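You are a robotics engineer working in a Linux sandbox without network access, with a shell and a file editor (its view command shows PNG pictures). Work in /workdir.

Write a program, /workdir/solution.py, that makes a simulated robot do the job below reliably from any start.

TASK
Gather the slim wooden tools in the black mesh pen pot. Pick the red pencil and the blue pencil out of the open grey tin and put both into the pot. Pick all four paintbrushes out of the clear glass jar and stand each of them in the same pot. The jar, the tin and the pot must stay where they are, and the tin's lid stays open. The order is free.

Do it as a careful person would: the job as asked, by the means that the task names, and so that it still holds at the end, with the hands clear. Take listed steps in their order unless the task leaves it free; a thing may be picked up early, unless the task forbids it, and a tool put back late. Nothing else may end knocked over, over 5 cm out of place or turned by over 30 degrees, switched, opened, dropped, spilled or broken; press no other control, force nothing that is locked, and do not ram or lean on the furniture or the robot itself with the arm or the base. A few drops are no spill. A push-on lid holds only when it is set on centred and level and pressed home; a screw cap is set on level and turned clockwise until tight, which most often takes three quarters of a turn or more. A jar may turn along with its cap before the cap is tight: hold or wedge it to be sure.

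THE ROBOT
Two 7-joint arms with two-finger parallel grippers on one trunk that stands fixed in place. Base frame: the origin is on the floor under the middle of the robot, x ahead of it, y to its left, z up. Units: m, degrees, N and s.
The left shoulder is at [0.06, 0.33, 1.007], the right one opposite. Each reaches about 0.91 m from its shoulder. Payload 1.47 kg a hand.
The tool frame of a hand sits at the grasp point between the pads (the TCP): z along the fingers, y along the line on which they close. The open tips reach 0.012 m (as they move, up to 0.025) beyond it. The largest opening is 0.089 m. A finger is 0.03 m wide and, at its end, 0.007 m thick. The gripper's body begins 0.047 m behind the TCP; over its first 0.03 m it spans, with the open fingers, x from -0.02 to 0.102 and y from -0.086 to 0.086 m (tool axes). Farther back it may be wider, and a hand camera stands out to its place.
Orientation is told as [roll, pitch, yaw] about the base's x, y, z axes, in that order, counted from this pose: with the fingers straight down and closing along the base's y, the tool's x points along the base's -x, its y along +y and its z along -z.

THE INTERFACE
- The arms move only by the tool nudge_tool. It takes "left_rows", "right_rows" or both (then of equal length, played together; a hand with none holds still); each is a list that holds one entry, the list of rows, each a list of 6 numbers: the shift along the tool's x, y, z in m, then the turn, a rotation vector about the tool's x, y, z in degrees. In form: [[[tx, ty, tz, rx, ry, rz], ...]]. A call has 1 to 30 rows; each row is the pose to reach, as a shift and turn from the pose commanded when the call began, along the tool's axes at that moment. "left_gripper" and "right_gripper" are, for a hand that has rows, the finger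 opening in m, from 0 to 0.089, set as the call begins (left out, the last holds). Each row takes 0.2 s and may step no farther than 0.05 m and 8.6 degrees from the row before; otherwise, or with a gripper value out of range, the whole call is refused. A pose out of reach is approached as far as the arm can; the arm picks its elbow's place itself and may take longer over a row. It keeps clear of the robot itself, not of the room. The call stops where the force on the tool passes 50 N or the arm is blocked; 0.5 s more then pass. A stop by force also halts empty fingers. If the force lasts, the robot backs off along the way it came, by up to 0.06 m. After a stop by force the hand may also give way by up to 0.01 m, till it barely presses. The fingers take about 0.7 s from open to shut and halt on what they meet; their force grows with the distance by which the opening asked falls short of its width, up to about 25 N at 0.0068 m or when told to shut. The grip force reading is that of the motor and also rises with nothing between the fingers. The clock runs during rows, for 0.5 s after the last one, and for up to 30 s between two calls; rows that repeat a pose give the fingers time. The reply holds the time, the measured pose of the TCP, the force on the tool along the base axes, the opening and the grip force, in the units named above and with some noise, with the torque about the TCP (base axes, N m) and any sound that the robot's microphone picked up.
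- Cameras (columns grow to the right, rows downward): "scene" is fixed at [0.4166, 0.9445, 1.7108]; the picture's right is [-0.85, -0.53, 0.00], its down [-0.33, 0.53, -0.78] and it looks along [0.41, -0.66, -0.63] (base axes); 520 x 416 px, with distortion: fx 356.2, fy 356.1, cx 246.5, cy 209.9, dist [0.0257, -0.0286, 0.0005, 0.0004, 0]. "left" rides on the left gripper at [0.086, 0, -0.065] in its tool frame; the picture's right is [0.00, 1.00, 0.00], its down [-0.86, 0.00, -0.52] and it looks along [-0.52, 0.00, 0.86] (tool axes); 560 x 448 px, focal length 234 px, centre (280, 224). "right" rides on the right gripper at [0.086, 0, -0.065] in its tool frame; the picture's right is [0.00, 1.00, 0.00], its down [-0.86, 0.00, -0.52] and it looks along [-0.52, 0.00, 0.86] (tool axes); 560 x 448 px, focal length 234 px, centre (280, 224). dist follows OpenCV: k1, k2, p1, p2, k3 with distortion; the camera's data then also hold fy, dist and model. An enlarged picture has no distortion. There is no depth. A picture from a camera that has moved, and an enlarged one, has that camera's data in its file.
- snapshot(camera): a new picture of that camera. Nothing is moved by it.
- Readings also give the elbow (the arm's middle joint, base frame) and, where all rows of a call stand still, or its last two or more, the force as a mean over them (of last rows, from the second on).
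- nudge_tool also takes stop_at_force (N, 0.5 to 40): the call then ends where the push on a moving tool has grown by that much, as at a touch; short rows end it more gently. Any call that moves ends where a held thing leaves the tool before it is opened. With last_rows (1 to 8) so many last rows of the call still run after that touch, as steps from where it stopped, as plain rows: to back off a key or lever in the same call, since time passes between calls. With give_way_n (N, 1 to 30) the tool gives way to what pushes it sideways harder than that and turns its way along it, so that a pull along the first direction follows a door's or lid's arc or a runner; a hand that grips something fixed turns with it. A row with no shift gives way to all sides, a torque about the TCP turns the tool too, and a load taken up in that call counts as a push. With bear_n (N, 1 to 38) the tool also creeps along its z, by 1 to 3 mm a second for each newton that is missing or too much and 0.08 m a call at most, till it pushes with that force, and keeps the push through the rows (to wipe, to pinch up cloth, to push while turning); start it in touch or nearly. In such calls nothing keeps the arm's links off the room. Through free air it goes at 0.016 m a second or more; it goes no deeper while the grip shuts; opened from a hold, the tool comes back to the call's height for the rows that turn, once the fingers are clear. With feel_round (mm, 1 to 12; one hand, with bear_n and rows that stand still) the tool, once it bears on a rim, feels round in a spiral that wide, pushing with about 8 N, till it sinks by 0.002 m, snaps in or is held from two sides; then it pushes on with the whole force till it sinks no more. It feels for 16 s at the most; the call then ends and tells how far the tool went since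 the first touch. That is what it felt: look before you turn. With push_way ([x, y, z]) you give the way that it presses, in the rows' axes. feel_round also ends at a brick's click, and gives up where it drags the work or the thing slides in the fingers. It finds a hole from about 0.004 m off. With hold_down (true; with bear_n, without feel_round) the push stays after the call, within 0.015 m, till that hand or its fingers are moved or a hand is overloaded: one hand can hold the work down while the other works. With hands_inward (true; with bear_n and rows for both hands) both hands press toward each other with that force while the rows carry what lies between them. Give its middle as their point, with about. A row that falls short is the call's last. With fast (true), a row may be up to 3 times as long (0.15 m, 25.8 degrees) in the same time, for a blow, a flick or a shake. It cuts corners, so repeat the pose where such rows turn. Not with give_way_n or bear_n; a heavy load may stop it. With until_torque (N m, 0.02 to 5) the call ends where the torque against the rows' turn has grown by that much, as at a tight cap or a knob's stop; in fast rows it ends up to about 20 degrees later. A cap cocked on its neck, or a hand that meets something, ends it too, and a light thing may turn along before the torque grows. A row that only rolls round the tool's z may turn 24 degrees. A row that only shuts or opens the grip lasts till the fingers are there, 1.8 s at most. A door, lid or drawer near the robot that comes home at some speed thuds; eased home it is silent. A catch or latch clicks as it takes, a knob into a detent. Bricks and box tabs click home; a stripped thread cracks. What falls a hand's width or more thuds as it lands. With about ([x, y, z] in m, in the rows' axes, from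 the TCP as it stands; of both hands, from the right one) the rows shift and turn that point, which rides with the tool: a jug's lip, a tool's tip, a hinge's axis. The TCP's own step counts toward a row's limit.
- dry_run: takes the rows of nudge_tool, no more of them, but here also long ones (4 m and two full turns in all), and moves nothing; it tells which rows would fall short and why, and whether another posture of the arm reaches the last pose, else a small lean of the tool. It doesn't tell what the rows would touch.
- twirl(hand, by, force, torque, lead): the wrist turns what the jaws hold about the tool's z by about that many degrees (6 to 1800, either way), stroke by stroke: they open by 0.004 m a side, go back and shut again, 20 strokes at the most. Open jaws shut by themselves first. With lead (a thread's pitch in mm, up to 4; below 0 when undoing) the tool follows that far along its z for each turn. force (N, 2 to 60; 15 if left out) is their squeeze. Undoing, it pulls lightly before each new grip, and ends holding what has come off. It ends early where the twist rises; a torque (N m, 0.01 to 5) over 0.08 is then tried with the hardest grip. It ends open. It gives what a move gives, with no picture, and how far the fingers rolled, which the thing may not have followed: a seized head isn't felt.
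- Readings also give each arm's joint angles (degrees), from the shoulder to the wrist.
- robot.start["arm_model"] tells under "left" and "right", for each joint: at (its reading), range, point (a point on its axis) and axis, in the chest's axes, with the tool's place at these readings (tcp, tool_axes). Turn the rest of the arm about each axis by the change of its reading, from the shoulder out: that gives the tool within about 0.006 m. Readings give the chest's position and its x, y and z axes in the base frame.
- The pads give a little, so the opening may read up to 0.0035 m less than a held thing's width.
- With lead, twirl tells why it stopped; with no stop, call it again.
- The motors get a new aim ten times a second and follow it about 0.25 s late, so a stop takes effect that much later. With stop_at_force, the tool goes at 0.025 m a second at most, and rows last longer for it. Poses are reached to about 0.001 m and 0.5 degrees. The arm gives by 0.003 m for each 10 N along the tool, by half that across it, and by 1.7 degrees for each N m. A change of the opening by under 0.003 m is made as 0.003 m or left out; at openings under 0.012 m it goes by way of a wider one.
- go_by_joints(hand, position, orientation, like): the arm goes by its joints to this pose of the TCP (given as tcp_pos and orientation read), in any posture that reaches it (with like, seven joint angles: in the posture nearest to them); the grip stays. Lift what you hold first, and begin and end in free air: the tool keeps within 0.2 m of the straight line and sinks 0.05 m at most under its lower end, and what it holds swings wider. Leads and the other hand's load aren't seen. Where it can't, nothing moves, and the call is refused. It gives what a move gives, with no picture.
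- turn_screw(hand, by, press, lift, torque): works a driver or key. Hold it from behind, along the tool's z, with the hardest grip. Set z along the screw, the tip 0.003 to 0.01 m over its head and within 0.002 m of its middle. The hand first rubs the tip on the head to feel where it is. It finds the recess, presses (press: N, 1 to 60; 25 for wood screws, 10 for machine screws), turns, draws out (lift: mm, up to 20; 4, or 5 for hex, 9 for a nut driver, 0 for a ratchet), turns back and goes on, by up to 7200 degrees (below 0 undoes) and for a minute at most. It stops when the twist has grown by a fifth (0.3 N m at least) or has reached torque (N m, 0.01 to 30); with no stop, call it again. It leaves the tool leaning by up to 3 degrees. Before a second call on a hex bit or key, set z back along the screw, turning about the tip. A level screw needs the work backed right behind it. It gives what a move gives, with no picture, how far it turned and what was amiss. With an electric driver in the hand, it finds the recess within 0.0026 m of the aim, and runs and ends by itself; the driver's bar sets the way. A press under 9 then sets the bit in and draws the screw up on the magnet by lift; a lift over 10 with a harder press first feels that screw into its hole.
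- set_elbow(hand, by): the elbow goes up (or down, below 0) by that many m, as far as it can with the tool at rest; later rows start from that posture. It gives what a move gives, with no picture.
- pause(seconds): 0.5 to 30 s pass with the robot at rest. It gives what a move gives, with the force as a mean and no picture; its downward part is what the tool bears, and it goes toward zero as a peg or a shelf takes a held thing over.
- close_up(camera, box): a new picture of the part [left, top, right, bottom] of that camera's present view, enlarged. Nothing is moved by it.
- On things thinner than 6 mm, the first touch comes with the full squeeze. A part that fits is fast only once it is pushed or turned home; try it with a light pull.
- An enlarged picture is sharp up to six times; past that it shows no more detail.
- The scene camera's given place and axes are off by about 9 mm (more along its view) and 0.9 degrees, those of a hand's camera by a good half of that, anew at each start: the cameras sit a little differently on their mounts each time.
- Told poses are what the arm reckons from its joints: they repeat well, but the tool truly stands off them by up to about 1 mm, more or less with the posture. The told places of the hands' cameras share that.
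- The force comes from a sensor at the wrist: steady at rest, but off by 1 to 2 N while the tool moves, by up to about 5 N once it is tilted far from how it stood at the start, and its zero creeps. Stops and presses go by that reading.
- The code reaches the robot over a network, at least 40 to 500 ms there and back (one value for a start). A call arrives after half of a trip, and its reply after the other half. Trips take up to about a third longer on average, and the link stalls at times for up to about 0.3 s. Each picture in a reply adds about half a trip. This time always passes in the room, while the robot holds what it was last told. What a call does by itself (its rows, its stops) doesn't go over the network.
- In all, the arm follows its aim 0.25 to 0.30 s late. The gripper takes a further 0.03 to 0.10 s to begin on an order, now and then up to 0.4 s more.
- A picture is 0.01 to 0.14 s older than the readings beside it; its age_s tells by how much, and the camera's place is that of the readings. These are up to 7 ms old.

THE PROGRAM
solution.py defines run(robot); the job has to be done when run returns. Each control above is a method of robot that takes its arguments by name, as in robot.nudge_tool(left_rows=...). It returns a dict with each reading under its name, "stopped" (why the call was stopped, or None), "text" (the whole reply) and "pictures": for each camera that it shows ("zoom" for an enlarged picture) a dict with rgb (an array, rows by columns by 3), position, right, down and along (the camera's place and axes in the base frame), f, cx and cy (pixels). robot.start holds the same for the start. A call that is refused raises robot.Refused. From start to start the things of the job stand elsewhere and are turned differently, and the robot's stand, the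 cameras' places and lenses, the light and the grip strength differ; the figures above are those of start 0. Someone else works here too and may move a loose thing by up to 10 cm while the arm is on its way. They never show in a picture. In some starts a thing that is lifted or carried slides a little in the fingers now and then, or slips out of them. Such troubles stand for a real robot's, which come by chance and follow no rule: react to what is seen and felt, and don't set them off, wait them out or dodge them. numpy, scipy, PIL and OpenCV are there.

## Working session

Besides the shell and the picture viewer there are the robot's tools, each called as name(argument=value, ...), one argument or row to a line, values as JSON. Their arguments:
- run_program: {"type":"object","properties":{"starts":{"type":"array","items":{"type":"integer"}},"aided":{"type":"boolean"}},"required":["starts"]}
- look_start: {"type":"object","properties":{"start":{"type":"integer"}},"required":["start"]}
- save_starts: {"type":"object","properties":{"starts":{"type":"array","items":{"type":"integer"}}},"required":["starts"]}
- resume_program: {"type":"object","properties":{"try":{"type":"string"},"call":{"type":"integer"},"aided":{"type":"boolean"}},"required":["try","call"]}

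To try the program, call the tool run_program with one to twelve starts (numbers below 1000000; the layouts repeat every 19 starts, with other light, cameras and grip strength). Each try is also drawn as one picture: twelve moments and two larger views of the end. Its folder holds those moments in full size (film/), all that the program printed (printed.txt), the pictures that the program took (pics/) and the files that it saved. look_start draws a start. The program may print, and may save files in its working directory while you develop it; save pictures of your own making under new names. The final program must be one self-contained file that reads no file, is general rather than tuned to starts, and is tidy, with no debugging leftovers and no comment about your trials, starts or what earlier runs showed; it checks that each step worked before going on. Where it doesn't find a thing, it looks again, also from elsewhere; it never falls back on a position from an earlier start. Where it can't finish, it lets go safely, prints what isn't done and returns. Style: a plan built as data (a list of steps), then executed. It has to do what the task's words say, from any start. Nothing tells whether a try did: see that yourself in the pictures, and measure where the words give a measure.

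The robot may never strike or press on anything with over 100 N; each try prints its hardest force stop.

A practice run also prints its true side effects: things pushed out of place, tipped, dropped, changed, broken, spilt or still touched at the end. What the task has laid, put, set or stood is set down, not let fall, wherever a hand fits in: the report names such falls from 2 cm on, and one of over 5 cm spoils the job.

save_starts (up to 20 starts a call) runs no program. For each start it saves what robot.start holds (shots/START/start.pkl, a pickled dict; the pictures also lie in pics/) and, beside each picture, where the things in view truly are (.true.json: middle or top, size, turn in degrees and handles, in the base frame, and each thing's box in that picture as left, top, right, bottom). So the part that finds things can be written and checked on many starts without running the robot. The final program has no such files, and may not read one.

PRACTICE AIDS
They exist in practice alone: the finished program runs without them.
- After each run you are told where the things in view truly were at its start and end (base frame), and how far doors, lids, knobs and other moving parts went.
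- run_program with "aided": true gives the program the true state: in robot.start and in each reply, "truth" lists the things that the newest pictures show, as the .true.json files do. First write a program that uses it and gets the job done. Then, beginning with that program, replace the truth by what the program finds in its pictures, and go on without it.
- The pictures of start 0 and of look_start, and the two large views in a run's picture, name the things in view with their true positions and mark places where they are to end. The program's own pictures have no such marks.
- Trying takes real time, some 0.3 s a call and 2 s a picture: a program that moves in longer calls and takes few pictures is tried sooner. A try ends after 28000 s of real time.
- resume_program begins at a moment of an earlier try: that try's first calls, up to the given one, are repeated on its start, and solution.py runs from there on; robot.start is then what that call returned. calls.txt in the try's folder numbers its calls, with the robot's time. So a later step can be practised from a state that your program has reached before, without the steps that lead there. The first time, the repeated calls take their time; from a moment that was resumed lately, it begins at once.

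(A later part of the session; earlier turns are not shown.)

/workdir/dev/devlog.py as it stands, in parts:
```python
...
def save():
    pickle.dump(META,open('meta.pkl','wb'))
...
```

```bash
cd /workdir && cat src/70_job.py
```

```text
# ---------------------------------------------------------------- the job

HIGHEST_TABLE = 0.82
SURVEY = [(0.52, 0.20, 0, 0, 150), (0.60, 0.16, 0, 0, 90), (0.62, 0.24, 0, 25, 0),   # x, y, heading, tilt, spin
          (0.58, 0.20, 0, 0, -90), (0.50, 0.27, -80, 40, 0)]
RIM_CLEAR_ENOUGH, TIN_CLEAR_ENOUGH = 0.2, 0.5
LIES_FLAT = 0.6   # a pencil that fits the tin's floor worse than this leans on something
ELSEWHERE = np.array([[0.03, 0.0, 0], [0.03, -0.24, 0], [0.22, -0.10, 0],   # where to search, from a tool's vessel:
                      [0.03, -0.52, 0], [0.22, -0.38, 0], [0.08, 0.22, 0]])   # ahead, outward, up
AWKWARD = 10   # the cost of a grasp from which on more room is made for it first
TRIES = 16


def outline(base, radius, height):
    return np.vstack([ring(base, radius / 2, 8), ring(base + UP * height, radius, 8)])


def sorts(*kinds):
    return [(kind, colour) for kind in kinds for colour in kind.colours]


class Job:
    """The robot's two hands and what it knows of the table."""

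    def __init__(self, robot):
        self.robot = robot
        self.hands = left, right = Hand(robot, "left"), Hand(robot, "right")
        left.other, right.other = right, left
        self.world = World(table=HIGHEST_TABLE)
        self.surveyed = False
        self.lost = []        # tools that are not accounted for, where they last were
        self.setbacks = 0     # in the present step
        self.tried = []       # the poses in which a hand went for a tool in the present step
        self.failed_placings = 0   # with the present grip

    # ---- looking

    def nearer_hand(self, point):
        return min(self.hands, key=lambda hand: length(hand.kinematics.shoulder - point))

    def park(self, hand):
        if not hand.parked:
            hand.travel(self.world, hand.rest)

    def bring(self, hand, goal, *onward):
        """Takes a hand to the goal, and the other one away if it is in the way there or of the poses after it."""
        poses = [goal, *onward]
        crowded = hand.room_from_other(poses, hand.kinematics.postures(poses)[0]).min() < MARGIN
        if crowded or not hand.try_travel(self.world, goal):
            self.park(hand.other)
            hand.travel(self.world, goal)

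    def post(self, hand):
        """Has a hand watch the pot from the side, out of the other hand's way."""
        target = self.world.pot + UP * 0.15
        azimuth, sight = azimuth_of(target - lookout(hand, self.world)), target - hand.camera[:3, 3]
        in_line = hand.faces(target) and angle_between(sight * [1, 1, 0], level(azimuth)) < 18
        if hand.held or (in_line and 0.36 < length(sight) < 0.5):
            return
        if not hand.other.held:
            self.park(hand.other)
        if not hand.go_and_see(self.world, target, azimuth, 32, 0.40):
            raise Trouble(f"the {hand.name} hand finds no place to watch the pot from")

    def look(self, hand, target, points, elevation, sides):
        """Enlarged pictures of the points from several sides, and from other sides after each setback."""
        self.post(hand.other)
        bearing, pictures = azimuth_of(target - hand.kinematics.shoulder) + (0, 20, -20)[self.setbacks % 3], []
        for side in sides:
            if hand.go_and_see(self.world, target, bearing - side * hand.side, elevation, 0.32):
                pictures.append(hand.picture(points))
        if len(pictures) < 2:
            raise Trouble(f"the {hand.name} hand finds no places to look from")
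        return pictures + ([hand.other.picture(points)] if hand.other.faces(target) else [])

    def unexplained(self, pictures):
        """The pictures less what the tin hides and what the known tools account for."""
        log("looked", pictures)
        return [behind_tin(p.apart_from(*self.world.sticks), self.world.tin) for p in pictures]

    def not_there(self, name):
        self.surveyed = False
        return Trouble(f"the {name} is not where it was")

    def look_into(self, hand, name, score, radius):
        """Finds the pot or the jar anew: its base, and the pictures of it."""
        base = getattr(self.world, name)
        for _ in range(2):
            pictures = self.look(hand, base + UP * 0.14, outline(base, radius, TALLEST - 0.02), 45, (60, 15, -30))
            found, clarity = find_vessel(pictures, score, self.world.table, around(base, 0.11), 0.003)
            log("vessel", score, found, clarity)
            if clarity < RIM_CLEAR_ENOUGH:
                raise self.not_there(name)
            base, moved = found, length(found - base)
            if moved < 0.035:
                break
        return base, pictures

    def look_at_pot(self, hand):
        base, pictures = self.look_into(hand, "pot", pot_score, 0.10)
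        self.world = replace(self.world.without(*self.world.potted), pot=base)
        found = find_sticks(self.unexplained(pictures), column(base, 0.11, 0.03, 0.22), sorts(PENCIL, BRUSH), base[2])
        log("sticks", "pot", found)
        self.world = self.world.plus(*filter(self.world.in_pot, found))

    def look_at_jar(self):
        base, pictures = self.look_into(self.nearer_hand(self.world.jar), "jar", jar_score, 0.08)
        self.world = replace(self.world.without(*filter(self.world.in_jar, self.world.sticks)), jar=base)
        found = find_sticks(self.unexplained(pictures), column(base, 0.065, 0.02, 0.24), sorts(BRUSH), base[2])
        log("sticks", "jar", found)
        self.world = self.world.plus(*filter(self.world.in_jar, found))

    def look_at_tin(self):
        world, centre = self.world, self.world.tin[:3, 3]
        pictures = self.look(self.nearer_hand(centre), centre, outline(centre, 0.15, 0.06), 66, (65, -65))
        tin, clarity = refine_tin(pictures, world.tin, 0.009)
        log("vessel", refine_tin, tin[:3, 3], clarity)
        if clarity < TIN_CLEAR_ENOUGH:
            raise self.not_there("tin")
        self.world = replace(world.without(*filter(world.in_tin, world.sticks)), tin=tin)
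        floor = plan_grid(world.floor(centre) + PENCIL.radius, 0.001, around(centre, 0.11)).reshape(-1, 3)
        found = find_sticks(self.unexplained(pictures), floor, sorts(PENCIL), world.table, UP)
        log("sticks", "tin", found)
        self.world = self.world.plus(*[s for s in found if self.world.in_tin(s) and s.score > LIES_FLAT])

    def look_around(self, points, wanted):
        """Looks for loose tools that lie or lean anywhere among these points."""
        base = np.r_[points.mean(0)[:2], self.world.table]
        pictures = self.look(self.nearer_hand(base), base, points, 62, (60, 0, -60))
        space = column(base, length((points - base)[:, :2]).max(), 0.004, 0.14, 0.0025)
        found = find_sticks(self.unexplained(pictures), space, wanted, base[2])
        log("sticks", "around", found)
        return [s for s in found if not self.world.in_pot(s)]

    def search(self, kind, colours, place):
        """Looks for a stray tool around a place: from afar for any painted shaft, then from close by for the tool."""
        shafts = [(PENCIL, colour) for colour in dict.fromkeys(colours)]
        for shaft in self.look_around(ring(np.r_[place[:2], self.world.table], 0.24, 8), shafts):
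            for stick in self.look_around(shaft.at(np.array([-0.07, 0.24])), [(kind, shaft.colour)]):
                self.world = self.world.plus(stick)
                return

    def survey(self):
        """Finds the table and the three vessels, and what is in the jar and the pot."""
        pictures, elsewhere = [], 0.03 * (self.setbacks % 3)
        for hand in self.hands:
            self.park(hand.other)
            for x, y, heading, tilt, spin in SURVEY:
                spot = [x - elsewhere, (y + elsewhere) * hand.side, 1.16 + elsewhere]
                hand.travel(self.world, pointing(spot, heading * hand.side, tilt, spin * hand.side))
                pictures.append(hand.picture())
        table = calibrate(self.hands, pictures)
        for hand in self.hands:
            hand.cast = colour_cast([p for p in pictures if p.hand is hand], table)
        pot, pot_clarity = find_vessel(pictures, pot_score, table, BENCH, 0.005)
        potted = tuple(self.world.potted and self.world.with_pot_at(pot).potted)   # they would pass for the jar's bunch
        jar, jar_clarity = (self.world.jar, 1.0) if potted else find_bunch(pictures, table)
        tin, tin_clarity = find_tin(pictures, table)
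        log("survey", table, pot, pot_clarity, jar, jar_clarity, tin, tin_clarity)
        if pot_clarity < 0.1 or jar_clarity < 0.03 or tin_clarity < 0.25:
            raise Trouble("the pot, the jar and the tin are not all seen")
        self.world, self.surveyed = World(table, pot, jar, tin, potted), True
        self.look_at_jar()
        self.look_at_pot(self.nearer_hand(pot))

    # ---- taking a tool

    def aim_at(self, grasp):
        """Makes sure by the hand's own picture that the stick has not been moved; returns the grasp, corrected."""
        world, hand, stick, sideways = self.world, grasp.hand, grasp.stick, grasp.pose[:3, 1]
        pictures = [behind_tin(hand.picture(stick.at(line(0, stick.kind.length, 0.05))), world.tin)]
        seen = align_stick(pictures, stick, 0.002, np.cross(sideways, stick.axis))
        grip = (grasp.pose[:3, 3] - stick.foot) @ stick.axis
        off = (seen.at(grip) - stick.at(grip)) @ sideways
        log("aim", seen, off, 0)
        if seen.score > 0.3 and abs(off) < 0.005:
            return replace(grasp, pose=shifted(grasp.pose, off * sideways))
        if world.in_jar(stick):   # seen from its end a brush shows poorly, but the jar's rim then shows well
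            base, clarity = find_vessel(pictures, jar_score, world.table, around(world.jar, 0.03), 0.002)
            log("vessel", jar_score, base, clarity)
            if clarity > RIM_CLEAR_ENOUGH and length(base - world.jar) < 0.006:
                return grasp
        raise Trouble(f"the {stick.name} has been moved")

    def roll(self, stick):
        """Rolls a lying stick away from what hems it in, if there is a way; tells whether there was."""
        rolling = best_rolling(self.hands, self.world, stick, self.tried)
        if rolling is None:
            return False
        reach, stroke = rolling
        log("raking", reach)
        hand = reach.hand
        self.tried.append(reach.pose)
        self.park(hand.other)
        hand.travel(self.world, reach.back(APPROACH))
        hand.way_back = hand.aim
        hand.set_opening(0.0)
        hand.go_straight(reach.back(0.006), 0.01, stop_at_force=6)
        log("stroke", mm(stroke))
        if hand.touch(reach.back(-0.004)):
            down = (-UP @ hand.aim[:3, :3]).tolist()
            hand.play(straight([hand.aim, shifted(hand.aim, stroke)], 0.001), bear_n=2.0, push_way=down)
            hand.aim = hand.pose
        hand.way_back = shifted(hand.aim, -APPROACH * hand.aim[:3, 2])
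        hand.back_out()
        return True

    def make_room(self, sticks, urgent):
        """Moves one of these sticks to where it is easier to take, if there is a way; tells whether there was."""
        if any(self.roll(stick) for stick in sticks):
            return True
        grasp = any_grasp(self.hands, self.world, sticks, self.tried) if urgent else None
        if grasp:
            self.take(grasp)
            self.lay_down(grasp.hand)
        return grasp is not None

    def take(self, grasp):
        """Grips a stick and draws it clear."""
        log("grasp", grasp)
        hand, stick, lift = grasp.hand, grasp.stick, way_out(self.world, grasp.stick)
        self.tried.append(grasp.pose)
        self.post(hand.other)
        self.bring(hand, grasp.back(grasp.approach), grasp.pose, shifted(grasp.pose, lift))
        self.aim_at(grasp)
        hand.way_back = hand.aim
        hand.go_straight(grasp.back(NEAR), opening=WIDE)
        grasp = self.aim_at(grasp)
        if lowest_point(grasp.pose[None])[0] < self.world.floor(grasp.pose[:3, 3]) + 0.001:
            hand.go_straight(grasp.back(0.005), 0.01, stop_at_force=6)
            hand.touch(grasp.back(-0.005))
            hand.play([shifted(hand.aim, -0.0005 * UP)] * 2)
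        else:
            hand.go_straight(grasp.pose, 0.01, stop_at_force=6)
        hand.set_opening(0.0)
        if not 1.1 * stick.kind.radius < hand.opening < 2.6 * stick.kind.radius:
            if hand.opening > EMPTY:
                hand.set_opening(max(WIDE, hand.opening + 0.006))
            raise Trouble(f"the fingers did not close on the {stick.name} alone")
        hand.held, self.world, self.failed_placings = grasp.held, self.world.without(stick), 0
        hand.way_back = shifted(hand.aim, lift)
        hand.go_straight(hand.way_back, 0.015)
        hand.way_back = None

    # ---- standing it in the pot

    def check_load(self, hand, slide):
        """Measures where the pot stands and how the held stick lies in the fingers."""
        world, load = self.world, hand.held.moved(hand.pose)
        points = np.vstack([outline(world.pot, 0.07, POT_HEIGHT), ring(load.top, 0.03, 4), ring(load.foot, 0.05, 4)])
        pictures = [behind_tin(eye.picture(points), world.tin) for eye in (hand.other, hand)]
        base, clarity = find_vessel(pictures, pot_score, world.table, around(world.pot, 0.11), 0.003)
        world = world.with_pot_at(base)
        held = fit_in_hand(pictures[0], hand, slide, world.sticks)
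        log("load", hand, held, base, clarity)
        if clarity < RIM_CLEAR_ENOUGH / 2 or held.score < CLEAR_ENOUGH:
            raise Trouble("the pot and the held tool are not both seen")
        self.world, hand.held = world, held

    def place(self, hand):
        """Lowers the held stick into the pot until it stands there, and lets go."""
        places = slots(self.world, hand.held)[6 * self.failed_placings:]
        planned = next(placings(hand, self.world, hand.held, places), None)
        if planned is None:
            raise Trouble(f"there is no way to stand the {hand.held.name} in the pot")
        log("placing", planned)
        pot = self.world.pot
        self.bring(hand, planned.over_rim(HOVER), planned.pose, planned.back(RETREAT))
        self.post(hand.other)
        hand.way_back = hand.aim
        stages = (0.05, lambda reach: reach.over_rim(0.012), 0.01), (0.015, lambda reach: reach.pose, 0.002)
        for slide, lower_to, row in stages:
            self.check_load(hand, slide)
            if length(self.world.pot - pot) > 0.012 or length(hand.held.foot - planned.held.foot) > 0.025:
                raise Trouble("the pot or the held tool has moved")
            goal = lower_to(planned.corrected(hand.held, self.world.pot - pot))
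            hand.play(straight([hand.aim, goal], row) + [goal], stop_at_force=4)
            if hand.opening < EMPTY:
                raise Trouble(f"the {hand.held.name} slipped out")
        self.check_load(hand, 0.0)
        stick = hand.held.moved(hand.pose)
        if not self.world.in_pot(stick) or stick.foot[2] > self.world.table + POT_FLOOR + 0.018:
            raise Trouble(f"the {stick.name} did not go down into the pot")
        before = len(self.world.potted)
        self.let_go(hand)
        self.look_at_pot(hand)
        if len(self.world.potted) > before:
            self.lost.pop(0)

    def lose(self, hand):
        """Notes where a stick left a hand."""
        self.lost, hand.held = [hand.held.moved(hand.pose)] + self.lost, None

    def let_go(self, hand):
        """Opens the fingers and draws them straight back."""
        self.lose(hand)
        hand.way_back = shifted(hand.aim, -RETREAT * hand.aim[:3, 2])
        hand.set_opening(LOOSE)
        hand.back_out()

    def lay_down(self, hand):
        """Lays the held stick on the free table, from where it can be taken anew; failing that, on what is under it."""
        self.park(hand.other)
        goals = layings(hand, self.world)[:5]
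        reached = (goal for goal in goals if hand.try_travel(self.world, shifted(goal, 0.05 * UP)))
        goal = next(reached, shifted(hand.aim, (self.world.table - hand.aim[2, 3]) * UP))
        hand.play(straight([hand.aim, goal], 0.005), stop_at_force=4)
        self.let_go(hand)

    # ---- the steps

    def take_stock(self, kind, expected):
        """Finds anew the tools of the kind that are not in the pot; this many are expected."""
        strays = list(filter(self.world.astray, self.world.outside(kind)))
        self.world, self.lost = self.world.without(*strays), strays + self.lost
        self.look_at_tin() if kind is PENCIL else self.look_at_jar()
        for stick in self.lost[:3]:
            if stick.kind is kind and len(self.world.outside(kind)) < expected:
                self.search(kind, [stick.colour], stick.middle)
        if self.world.missing(kind) and not self.world.outside(kind):
            home = self.world.tin[:3, 3] if kind is PENCIL else self.world.jar
            self.search(kind, kind.colours, home + ELSEWHERE[self.setbacks % len(ELSEWHERE)] * [1, np.sign(home[1]), 1])
        if not self.world.missing(kind):
            self.lost = [stick for stick in self.lost if stick.kind is not kind]

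    def fetch(self, sticks):
        """Takes the handiest of these sticks; returns the hand."""
        if not sticks:
            raise Trouble("it is not seen")
        grasp = best_grasp(self.hands, self.world, sticks, self.tried)
        made_room = (grasp is None or grasp.cost > AWKWARD) and self.make_room(sticks, grasp is None)
        if made_room or grasp is None:
            raise Trouble(f"there was no room to take the {sticks[0].name}")
        self.take(grasp)
        return grasp.hand

    def gather(self, kind, count):
        """Sees to it that this many tools of the kind stand in the pot."""
        hand = next((hand for hand in self.hands if hand.held), None)
        if hand and (self.failed_placings >= 3 or not self.surveyed):
            self.lay_down(hand)
            hand = None
        if not self.surveyed:
            self.survey()
        elif self.setbacks:
            self.look_at_pot(hand.other if hand else self.nearer_hand(self.world.pot))
        if not hand:
            self.take_stock(kind, kind.count - count + 1)
        if hand or not self.gathered(kind, count):
            self.place(hand or self.fetch(self.world.outside(kind)))

    def gather_rest(self):
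        """Goes for whatever the last look into the pot showed to be lacking."""
        for kind in (PENCIL, BRUSH):
            if not self.gathered(kind, kind.count):
                self.gather(kind, kind.count)

    def withdraw(self):
        """Leaves both hands empty and clear of the things."""
        for hand in self.hands:
            if hand.held:
                self.lay_down(hand)
        for hand in self.hands[::(-1) ** self.setbacks]:
            self.park(hand)

    # ---- the checks

    def knows_the_table(self):
        return self.surveyed

    def gathered(self, kind, count):
        potted = sum(s.kind is kind for s in self.world.potted)
        return potted >= count and len(self.world.outside(kind)) <= kind.count - count

    def all_gathered(self):
        return all(self.gathered(kind, kind.count) for kind in (PENCIL, BRUSH))

    def withdrawn(self):
        return all(hand.parked and not hand.held for hand in self.hands)

    # ---- doing a step

    def recover(self):
        """After a setback, brings the hands out into free air; a tool that is still held stays held."""
        self.setbacks += 1
        for hand in self.hands:
            if hand.held and hand.opening < EMPTY:
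                self.lose(hand)
            self.failed_placings += bool(hand.held)
            hand.back_out()

    def attempt(self, step):
        """Tries a step until its check holds; tells whether it came to that."""
        log("step", step.title, self)
        self.setbacks, self.tried = 0, []
        while self.setbacks < TRIES:
            try:
                step.action(self, *step.arguments)
                if step.check(self, *step.arguments):
                    return True
                raise Trouble("the result is not seen")
            except (Trouble, self.robot.Refused, ValueError) as trouble:
                log("TROUBLE", trouble)
                print(f"Setback in trying to {step.title}: {trouble}")
                self.recover()
        return False


@dataclass(frozen=True)
class Step:
    title: str
    action: Callable
    check: Callable
    arguments: tuple = ()


PLAN = [
    Step("find the pot, the jar and the tin", Job.survey, Job.knows_the_table),
    Step("put the first pencil into the pot", Job.gather, Job.gathered, (PENCIL, 1)),
    Step("put the second pencil into the pot", Job.gather, Job.gathered, (PENCIL, 2)),
    Step("stand the first paintbrush in the pot", Job.gather, Job.gathered, (BRUSH, 1)),
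    Step("stand the second paintbrush in the pot", Job.gather, Job.gathered, (BRUSH, 2)),
    Step("stand the third paintbrush in the pot", Job.gather, Job.gathered, (BRUSH, 3)),
    Step("stand the fourth paintbrush in the pot", Job.gather, Job.gathered, (BRUSH, 4)),
    Step("see all six tools stand in the pot", Job.gather_rest, Job.all_gathered),
    Step("take the hands away", Job.withdraw, Job.withdrawn),
]


def run(robot):
    job = Job(robot)
    given_up = [step for step in PLAN if not job.attempt(step)]
    for step in given_up:
        if not step.check(job, *step.arguments):   # a later step may have made up for it
            print(f"Not done: {step.title}")
```

```bash
cd /workdir && cat src/60_choose.py; sed -n 290,427p runs/041_start161/calls.txt | paste - - - - ; ls runs/041_start161/pics | grep png | tail -70 | paste - - - - - -
```

```text
# ---------------------------------------------------------------- choosing grasps and places

FINGER_THICKNESS = 0.007
PAD_WIDTH, PAD_SHORT = 0.032, 0.001       # the pads end this far short of the tips
WIDE, SHUT, LOOSE = 0.015, 0.008, 0.022   # finger openings: round a tool, on it, and to let it go
EMPTY = 0.002                             # shut fingers that read less than this hold nothing
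APPROACH, NEAR, RETREAT, HOVER = 0.13, 0.05, 0.09, 0.05
GOOD_SLANTS, ALL_SLANTS = range(-12, 37, 12), range(-60, 61, 12)   # of the fingers toward a stick's foot


@dataclass(frozen=True, eq=False)
class Reach:
    """A pose for a hand, with the stick as it then is in the room and in the tool frame."""
    hand: Hand
    pose: np.ndarray
    posture: np.ndarray
    stick: Stick
    held: Stick
    cost: float

    def back(self, distance):
        """The pose this far back along the fingers."""
        return shifted(self.pose, -distance * self.pose[:3, 2])

    @cached_property
    def approach(self):
        """How far back along the fingers the arm gets, up to the distance from which it likes to go in."""
        return next((d for d in (APPROACH, 0.09, NEAR) if self.hand.can_come(self, self.back(d))), 0.0)

    def corrected(self, held, shift):
        """The same for a stick that lies otherwise in the hand and a place that has shifted."""
        T = shifted(self.pose, shift) @ hold_frame(self.held) @ np.linalg.inv(hold_frame(held))
        return replace(self, pose=T, stick=held.moved(T), held=held)

    def over_rim(self, height):
        """The pose drawn out of the pot until the stick's foot is this high over the rim."""
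        return shifted(self.pose, way_up(self.stick) * (POT_HEIGHT - POT_FLOOR + height))


def cost_after(tried, reach):
    """A pose like those that were tried in vain costs more."""
    return reach.cost + 2 * sum(length(step_between(T, reach.pose) / np.repeat([0.01, 20], 3)) < 1 for T in tried)


def way_up(stick):
    """The way up from a place in the pot, per unit of height; steep, so that the foot passes the mouth's middle."""
    way = stick.axis + 1.4 * UP
    return way / way[2]


def hold_frame(held):
    return frame(held.foot, [0, 1, 0], held.axis)


def all_round(stick, held, step):
    """The tool poses, all round the stick's axis, in which it lies in the hand as `held` does."""
    rolls = np.array([pose(0 * UP, turn(UP, roll)) for roll in range(0, 360, step)])
    return frame(stick.foot, across(stick.axis)[0], stick.axis) @ rolls @ np.linalg.inv(hold_frame(held))


def swept(shape, way, distances):
    """The balls of a shape at each of these distances along a way."""
    return np.vstack([shape + np.r_[distance * way, 0] for distance in distances])


def crowding(world, shapes, give):
    """What it costs to take up this room. Vessels are kept clear of; loose tools may yield by `give`."""
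    vessels = replace(world, sticks=()).room(shapes, table=False)
    tools = World(sticks=world.sticks).room(shapes, table=False)
    cost = 300 * lack(vessels, 0.008) + 300 * lack(tools, 0.004) + 500 * lack(tools, 0.0)
    return np.where((vessels > 0.002) & (tools > -give), cost, np.inf)


def pinching(world, poses):
    """What it costs that other things come near the space between the open pads, where they would be gripped too."""
    between = balls(lattice([-0.01, 0.01], [0.0], fingertip(SHUT) - np.array([0.007, 0.02, 0.035])), WIDE / 2)
    costs = np.where(replace(world, sticks=()).room(placed(poses, between), table=False) > 0, 0.0, np.inf)
    if not world.sticks:
        return costs
    others = placed(np.linalg.inv(poses), np.vstack([stick.balls() for stick in world.sticks]))[..., :3]
    gap = box_distance(others - UP * (fingertip(SHUT) - 0.035), [PAD_WIDTH / 2, WIDE / 2, 0.035]).min(1)
    return costs + np.where(gap > 0.0015, 1500 * lack(gap, 0.007), np.inf)


def easiest(hand, world, poses, costs, count):
    """Of the cheapest poses, those that the arm reaches: (cost, index, posture), the best first."""
    facing = poses[:, :3, 2] @ unit((poses[0, :3, 3] - hand.kinematics.shoulder) * [1, 1, 0] - 0.4 * UP)
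    chosen = np.argsort(costs - 2 * facing)[:count]
    postures, strain = hand.kinematics.postures(poses[chosen])
    arm = world.room(arm_balls(hand.kinematics, postures)[:, 7:])
    total = costs[chosen] + strain + np.where(arm > 0.01, 50 * lack(arm, 0.04), np.inf)
    return [(total[i], chosen[i], postures[i]) for i in np.argsort(total) if np.isfinite(total[i])]


def holds(stick, grip, slants, bites):
    """Ways for a stick to lie between the pads, with the tips this far past its axis: (held stick, cost)."""
    for slant, bite, way in itertools.product(slants, bites, (1, -1)):
        sin, cos = np.sin(np.radians(slant)), np.cos(np.radians(slant))
        axis = np.array([way * cos, 0, -sin])
        depth = fingertip(SHUT) - (bite - PAD_WIDTH / 2 * abs(sin)) / cos
        contact = (bite - PAD_SHORT) / max(abs(sin) * cos, 0.01)
        cost = 400 * lack(contact, 0.022) + 250 * lack(bite, 0.012) + 25 * abs(grip - stick.kind.grips[0]) + (way < 0)
        pinched_at = grip + np.sign(sin) * lack(contact, PAD_WIDTH / cos) / 2
        if stick.kind.firm[0] <= pinched_at <= stick.kind.firm[1]:
            yield replace(stick, foot=depth * UP - grip * axis, axis=axis), cost


def lowest_point(poses):
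    """The height of the lowest part of an open hand at each pose."""
    outer = WIDE / 2 + FINGER_THICKNESS
    tips = balls(lattice([-PAD_WIDTH / 2, PAD_WIDTH / 2], [-outer, outer], [fingertip(WIDE)]), 0.0)
    return (placed(poses, np.vstack([tips, hand_balls(WIDE)])) @ [0, 0, 1, -1]).min(1)


def way_out(world, stick):
    """The shift that takes a stick clear of everything around it."""
    standing = world.in_jar(stick) or world.in_pot(stick)
    way = stick.axis * np.sign(stick.axis[2]) if standing else UP
    distances = np.arange(0.05, 0.27 if standing else 0.13, 0.01)
    room = world.without(stick).room(placed([pose(d * way, np.eye(3)) for d in distances], stick.balls()))
    room = room[:max(1, np.cumprod(standing | (room > 0.002)).sum())]   # it is not lifted into what overhangs it
    tight = room[:-1] < min(MARGIN, room.max())
    return way * distances[np.flatnonzero(np.r_[True, tight])[-1]]


def grasp_poses(world, stick, grip, slants):
    """Poses in which the open fingers are round a stick this far from its foot: (pose, held stick, cost)."""
    spot, open_hand = stick.at(grip), swept(hand_balls(WIDE), -UP, (0, 0.035))
    around, flat = world.without(stick).near(spot, 0.22), world.is_low(spot)
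    for held, cost in holds(stick, grip, slants, [stick.kind.radius] if flat else [0.005, 0.007, 0.010, 0.014]):
        poses = all_round(stick, held, 2 if flat else 6)
        height = lowest_point(poses) - world.floor(spot)
        fits = (poses[:, 2, 2] < 0.1) & (height > 0.002)
        if flat:
            poses[:, 2, 3] -= height
            body_clear = World(world.floor(spot)).room(placed(poses, open_hand[open_hand[:, 3] > 0.01])) > 0.008
            fits = (poses[:, 2, 2] < 0) & (np.abs(poses[:, 2, 1]) < 0.16) & body_clear
        if fits.any():
            poses = poses[fits]
            costs = (cost + flat * 25 * np.abs(poses[:, 2, 1]) + pinching(around, poses)
                     + crowding(around, placed(poses, open_hand), -0.002 if flat else 0.004))
            yield from ((T, held, c) for T, c in zip(poses, costs) if np.isfinite(c))


def grasps(hands, world, stick, grips, slants=GOOD_SLANTS):
    """Ways to take a stick at these distances from its foot, the best first."""
    options = [option for grip in grips for option in grasp_poses(world, stick, grip, slants)]
    if not options:
        return []
    poses, helds, costs = zip(*options)
    found = [Reach(hand, poses[i], posture, stick, helds[i], cost + 3 * lack(hand.side * stick.foot[1], 0.1))
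             for hand in hands
             for cost, i, posture in easiest(hand, world, np.array(poses), np.array(costs), 250)]
    return sorted(found, key=lambda reach: reach.cost)


def into_the_open(world, stick):
    """The sideways shift that takes a lying stick to where the hand has more room for it."""
    def gain(way):
        shifts = np.outer(np.arange(0.0, 0.065, 0.002), way)
        spots = balls(stick.middle + shifts, 0.0)[:, None]
        vessels, tools = replace(world, sticks=()), World(sticks=world.without(stick).sticks)
        room = np.minimum(np.minimum(vessels.room(spots, table=False), 3 * tools.room(spots, table=False)), 0.06)
        return shifts[np.cumprod(np.diff(room) > 0.0005).sum()]
    side = unit(np.cross(stick.axis, UP))
    return max(gain(side), gain(-side), key=length)


def rolling_poses(stick, way):
    """Poses with shut fingertips on a lying stick: (pose, how far it rolls this way under them, cost)."""
    corners = lattice([-PAD_WIDTH / 2, PAD_WIDTH / 2], [-FINGER_THICKNESS, FINGER_THICKNESS], [fingertip(0.0)])
    radius, closings = stick.kind.radius, (way, -way, stick.axis, -stick.axis)
    for lean, aside, closing in itertools.product(range(0, 40, 4), (0.0, -0.2, 0.2, -0.4, 0.4), closings):
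        sin, cos = np.sin(np.radians(lean)), np.cos(np.radians(lean))
        T = frame(0 * UP, closing, aside * stick.axis - cos * UP - sin * way)
        tips = carry(T, corners.reshape(4, 3))
        low, rear, span = tips[:, 2].min(), (tips @ way).min(), np.ptp(tips @ way)
        along = tips[tips[:, 2] < low + 0.001].mean(0) @ stick.axis
        for overlap in np.arange(0.002, span - 0.004, 0.0015):
            rise = (radius - sin * (span - overlap)) / cos   # of the tips' lowest edge over the stick's axis
            roll = min(overlap + radius * sin, (rise + radius - 0.001) / max(sin, 0.01))
            if roll > 0.002:
                shift = stick.middle + (rise - low) * UP - (rear + overlap) * way - along * stick.axis
                yield shifted(T, shift), roll, 0.15 * lean + 6 * abs(aside)


def best_rolling(hands, world, stick, tried):
    """How to roll a lying stick into the open: (reach, stroke), or None. It goes half as far as the hand."""
    shift = into_the_open(world, stick)
    if not world.is_low(stick.middle) or length(shift) < 0.008:
        return None
    way, around = unit(shift), world.without(stick).near(stick.middle, 0.25)
    if around.tin is not None:   # the stick shows better than the wall where the wall cannot be
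        overlap = lack(World(tin=around.tin).room(stick.balls(), False), 0)
        around = replace(around, tin=shifted(around.tin, -way * overlap))
    shape = hand_balls(0.0)
    shape[shape[:, 2] > fingertip(0.0) - 0.012, 3] -= 0.002   # the very tips may touch a wall
    poses, rolls, costs = (np.array(column) for column in zip(*rolling_poses(stick, way)))
    strokes = np.outer(2 * np.minimum(rolls, length(shift)), way)
    free = [around.room(placed(poses, shape) + part * balls(strokes, 0.0)[:, None], False) > 0.002
            for part in (0.25, 0.5, 0.75, 1)]
    strokes *= np.cumprod(free, 0).mean(0)[:, None]
    alone = World(sticks=around.sticks).room(placed(poses, hand_balls(0.0)), False) > 0.0015
    costs += crowding(around, placed(poses, swept(shape, -UP, (0, 0.03))), 0.0)
    costs += np.where(alone & free[0], 400 * lack(length(strokes), 0.045), np.inf)
    found = [(Reach(hand, poses[i], posture, stick, None, cost), strokes[i])
             for hand in hands for cost, i, posture in easiest(hand, world, poses, costs, 150)]
    found.sort(key=lambda pair: cost_after(tried, pair[0]))
    return next(((reach, stroke) for reach, stroke in found if reach.approach == APPROACH), None)


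def slots(world, stick):
    """The best places for a stick in the pot, leaning so that it has little left to settle: (stick, cost)."""
    bottom = world.pot + UP * (POT_FLOOR + 0.003)
    feet = np.vstack([ring(bottom, 0.031 - np.interp(0.0, *stick.kind.profile), 24), ring(bottom, 0.016, 8)])
    mouths = world.pot + UP * POT_HEIGHT + ring(0 * UP, 0.025, 24)
    places = [replace(stick, foot=foot, axis=unit(mouth - foot)) for foot in feet for mouth in mouths
              if length((mouth - foot)[:2]) > 0.022]
    shapes = np.array([swept(s.balls(), way_up(s), np.arange(0.0, 0.13, 0.02)) for s in places])
    axes = np.array([s.axis for s in places])
    away = unit(axes[:, :2]) @ unit(world.pot[:2])
    footroom = World(sticks=world.sticks).room(shapes[:, ::len(stick.balls())], table=False)
    costs = (25 * (axes[:, 2] - axes[:, 2].min()) + 1.5 * (1 - away) + 700 * lack(footroom, 0.010)
             + crowding(replace(world, pot=None), shapes, 0.008))
    return [(places[i], costs[i]) for i in np.argsort(costs)[:70] if np.isfinite(costs[i])]


def placings(hand, world, held, places):
    """Ways for a hand to stand the stick that it holds in one of these places, the best first."""
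    leaving, coming = swept(hand_balls(LOOSE), -UP, (0, 0.035)), hand_balls(SHUT)
    around = world.near(world.pot + UP * 0.15, 0.22)
    eye = lookout(hand.other, world)
    sight = level(azimuth_of(world.pot - eye))
    options = []
    for place, cost in places:
        poses = all_round(place, held, 15)
        poses = poses[(poses[:, 2, 2] < 0.0) & (np.abs(poses[:, :3, 1] @ sight) > 0.45)]
        if len(poses):
            above = [placed(poses, coming) + np.r_[height * way_up(place), 0] for height in (0.025, 0.05)]
            unseen = hidden(place.at(np.arange(0.0, 0.11, 0.02)), eye, placed(poses, coming[coming[:, 3] > 0.008]))
            costs = (cost + crowding(around, np.hstack([placed(poses, leaving)] + above), 0.002)
                     + 3 * lack(np.abs(poses[:, :3, 1] @ sight), 0.75) + 3 * unseen)
            options += [(T, place, c) for T, c in zip(poses, costs) if np.isfinite(c)]
    if not options:
        return
    poses, sticks, costs = zip(*options)
    for cost, i, posture in easiest(hand, world, np.array(poses), np.array(costs), 200)[:40]:
        reach = Reach(hand, poses[i], posture, sticks[i], held, cost)
        if hand.can_come(reach, reach.over_rim(HOVER)) and hand.can_go(reach, reach.back(RETREAT)):
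            yield reach


def layings(hand, world):
    """Poses in which a hand lays the stick that it holds on the free table between jar and tin, the best first."""
    half, sideways = hand.held.kind.length / 2, unit(np.cross(world.tin[:3, 3] - world.jar, UP))
    away = sideways * np.sign(sideways @ world.jar)
    sticks = [replace(hand.held, foot=spot + (aside + half * abs(axis @ away)) * away - half * axis, axis=axis)
              for spot in line(world.jar, world.tin[:3, 3], 0.04) + 0.006 * UP
              for aside in (-0.05, 0, 0.05) for axis in ring(0 * UP, 1, 8)]
    poses = np.vstack([all_round(stick, hand.held, 15) for stick in sticks])
    poses = poses[poses[:, 2, 2] < -0.45]
    poses[:, 2, 3] += lack(lowest_point(poses), world.table + 0.002)
    room = world.room(placed(poses, hand.shape()), table=False)
    beyond = ((poses @ np.r_[hand.held.middle, 1])[:, :3] - world.jar) @ away
    costs = np.where(room > 0.002, 200 * lack(room, 0.04), np.inf) + 10 * np.abs(poses[:, 2, 1]) + 40 * np.abs(beyond)
    return [poses[i] for _, i, _ in easiest(hand, world, poses, costs, 200)]


def lookout(hand, world):
    """From where a hand's camera watches the pot: from its own side, past the tin's lid and the jar's brushes."""
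    screens = replace(world.without(*world.potted), pot=None)
    eyes = world.pot + UP * 0.36 - 0.34 * level(azimuth_of(world.pot) - hand.side * np.array([65, 55, 80, 45, 35]))
    gaps = [screens.room(balls(line(world.pot + UP * POT_HEIGHT, eye, 0.005), 0.0), table=False) for eye in eyes]
    return eyes[np.minimum(gaps, 0.025).argmax()]


def hidden(points, eye, shapes):
    """The share of the points that each set of balls hides from the eye."""
    offsets = shapes[:, None, :, :3] - points[:, None]
    along = np.einsum("spbi,pi->spb", offsets, unit(eye - points))
    return ((along > 0) & ((offsets ** 2).sum(-1) - along ** 2 < shapes[:, None, :, 3] ** 2)).any(-1).mean(-1)


def ranked(options, tried):
    """The grasps, the best first."""
    return sorted((replace(g, cost=cost_after(tried, g)) for g in options), key=lambda g: g.cost)


def can_lift(world, grasp):
    """Whether the hand gets to the stick and away with it; of a stray stick, also that nothing overhangs it."""
    lifted = shifted(grasp.pose, way_out(world, grasp.stick))
    shapes = placed(straight([grasp.back(grasp.approach), grasp.pose, lifted]), hand_balls(WIDE))
    overhung = world.astray(grasp.stick) and world.without(grasp.stick).room(shapes, table=False).min() < 0
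    return grasp.approach > 0 and not overhung and grasp.hand.can_go(grasp, lifted)


def best_grasp(hands, world, sticks, tried):
    """The best way to take one of these sticks that also lets the hand stand it in the pot, or None."""
    places, ends, best = slots(world, sticks[0]), {}, (np.inf, None)
    for grasp in ranked([g for stick in sticks for g in grasps(hands, world, stick, stick.kind.grips)], tried):
        if len(ends) >= 10 and best[1]:
            break
        key = (grasp.hand, *grasp.held.axis.round(2))
        if key not in ends:
            ways = placings(grasp.hand, world.without(grasp.stick), grasp.held, places)
            ends[key] = next((placing.cost for placing in ways), np.inf)
        if grasp.cost + ends[key] < best[0] and grasp.approach == APPROACH and can_lift(world, grasp):
            best = grasp.cost + ends[key], grasp
    return best[1]


def any_grasp(hands, world, sticks, tried):
    """The best way to take one of these sticks anywhere along its length, or None."""
    options = [grasp for stick in sticks for grip in line(*stick.kind.firm, 0.015)
               for grasp in grasps(hands, world, stick, [grip], ALL_SLANTS)]
    return next((grasp for grasp in ranked(options, tried) if can_lift(world, grasp)), None)
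290 810.6 s close_up	291 816.3 s nudge_tool	292 816.7 s close_up	293 817.4 s close_up
294 827.0 s nudge_tool	295 828.5 s nudge_tool	296 828.9 s close_up	297 832.0 s nudge_tool
298 832.4 s close_up	299 838.1 s nudge_tool	300 841.3 s nudge_tool	301 841.8 s close_up
302 842.4 s close_up	303 855.4 s nudge_tool	304 855.8 s close_up	305 858.4 s nudge_tool
306 858.8 s close_up	307 862.9 s nudge_tool	308 865.3 s nudge_tool	309 868.9 s nudge_tool
310 872.4 s nudge_tool	311 872.8 s close_up	312 873.5 s close_up	313 876.7 s nudge_tool
314 877.1 s close_up	315 877.8 s close_up	316 883.3 s nudge_tool	317 888.3 s nudge_tool
318 893.1 s nudge_tool	319 893.6 s close_up	320 894.2 s close_up	321 901.8 s nudge_tool
322 904.8 s nudge_tool	323 905.2 s close_up	324 911.0 s nudge_tool	325 911.4 s close_up
326 914.9 s nudge_tool	327 915.4 s close_up	328 916.0 s close_up	329 925.5 s nudge_tool
330 927.6 s nudge_tool	331 932.0 s nudge_tool	332 932.4 s close_up	333 933.1 s close_up
334 934.7 s nudge_tool	335 938.9 s nudge_tool	336 939.3 s close_up	337 943.0 s nudge_tool
338 943.4 s close_up	339 949.0 s nudge_tool	340 949.4 s close_up	341 950.1 s close_up
342 956.9 s nudge_tool	343 962.5 s nudge_tool	344 964.9 s nudge_tool	345 965.3 s close_up
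346 966.0 s close_up	347 969.1 s nudge_tool	348 969.5 s close_up	349 970.2 s close_up
350 975.7 s nudge_tool	351 980.7 s nudge_tool	352 985.5 s nudge_tool	353 985.9 s close_up
354 986.6 s close_up	355 994.0 s nudge_tool	356 998.7 s nudge_tool	357 1004.9 s nudge_tool
358 1008.7 s nudge_tool	359 1011.7 s nudge_tool	360 1013.9 s nudge_tool	361 1018.5 s nudge_tool
362 1023.5 s nudge_tool	363 1028.4 s nudge_tool	364 1032.3 s nudge_tool	365 1032.7 s close_up
366 1036.0 s nudge_tool	367 1037.8 s set_elbow	368 1038.2 s close_up	369 1044.0 s nudge_tool
370 1044.4 s close_up	371 1045.0 s close_up	372 1055.0 s nudge_tool	373 1056.5 s nudge_tool
374 1056.9 s close_up	375 1060.2 s nudge_tool	376 1060.7 s close_up	377 1066.4 s nudge_tool
378 1069.6 s nudge_tool	379 1070.1 s close_up	380 1070.8 s close_up	381 1077.6 s nudge_tool
382 1078.0 s close_up	383 1081.7 s nudge_tool	384 1082.2 s close_up	385 1085.8 s nudge_tool
386 1086.2 s close_up	387 1091.7 s nudge_tool	388 1092.1 s close_up	389 1095.4 s nudge_tool
390 1095.8 s close_up	391 1100.3 s nudge_tool	392 1100.7 s close_up	393 1111.3 s nudge_tool
394 1113.3 s nudge_tool	395 1113.8 s close_up	396 1116.2 s nudge_tool	397 1116.7 s close_up
398 1120.0 s nudge_tool	399 1123.7 s nudge_tool	400 1125.9 s nudge_tool	401 1128.3 s nudge_tool
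402 1130.3 s nudge_tool	403 1136.3 s nudge_tool	404 1141.1 s nudge_tool	405 1141.6 s close_up
406 1142.3 s close_up	407 1145.5 s nudge_tool	408 1146.0 s close_up	409 1146.7 s close_up
410 1152.2 s nudge_tool	411 1157.2 s nudge_tool	412 1161.2 s nudge_tool	413 1161.7 s close_up
414 1162.4 s close_up	415 1165.2 s nudge_tool	416 1169.8 s nudge_tool	417 1175.3 s nudge_tool
418 1179.5 s nudge_tool	419 1180.0 s close_up	420 1182.8 s nudge_tool	421 1183.3 s close_up
422 1189.0 s nudge_tool	423 1189.4 s close_up	424 1190.1 s close_up	425 1198.9 s nudge_tool
426 1201.9 s nudge_tool	427 1203.7 s set_elbow		
297_zoom.png	299_zoom.png	302_zoom.png	303_zoom.png	307_zoom.png	309_zoom.png
316_zoom.png	317_zoom.png	319_zoom.png	320_zoom.png	325_zoom.png	326_zoom.png
332_zoom.png	334_zoom.png	336_zoom.png	337_zoom.png	341_zoom.png	343_zoom.png
346_zoom.png	347_zoom.png	349_zoom.png	351_zoom.png	357_zoom.png	358_zoom.png
360_zoom.png	361_zoom.png	365_zoom.png	366_zoom.png	369_zoom.png	371_zoom.png
373_zoom.png	374_zoom.png	379_zoom.png	380_zoom.png	383_zoom.png	385_zoom.png
387_zoom.png	388_zoom.png	392_zoom.png	393_zoom.png	395_zoom.png	396_zoom.png
401_zoom.png	402_zoom.png	414_zoom.png	417_zoom.png	419_zoom.png	420_zoom.png
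423_zoom.png	425_zoom.png	428_zoom.png	429_zoom.png	431_zoom.png	433_zoom.png
436_zoom.png	438_zoom.png	440_zoom.png	442_zoom.png	445_zoom.png	447_zoom.png
455_zoom.png	456_zoom.png	459_zoom.png	460_zoom.png	464_zoom.png	465_zoom.png
470_zoom.png	472_zoom.png	474_zoom.png	475_zoom.png		
```

```bash
cd /workdir && python3 -c "
from PIL import Image
names=['316','317','319','320','325','326','357','358','360','361','365','366']
ims=[Image.open(f'runs/041_start161/pics/{n}_zoom.png').convert('RGB') for n in names]
W,H=420,420
sheet=Image.new('RGB',(W*4,H*3))
from PIL import ImageDraw
for i,(n,im) in enumerate(zip(names,ims)):
    im.thumbnail((W,H)); sheet.paste(im,((i%4)*W,(i//4)*H)); ImageDraw.Draw(sheet).text(((i%4)*W+4,(i//4)*H+4),n,fill='yellow')
sheet.save('dev/v161.png')
"
```

```text
(no output)
```

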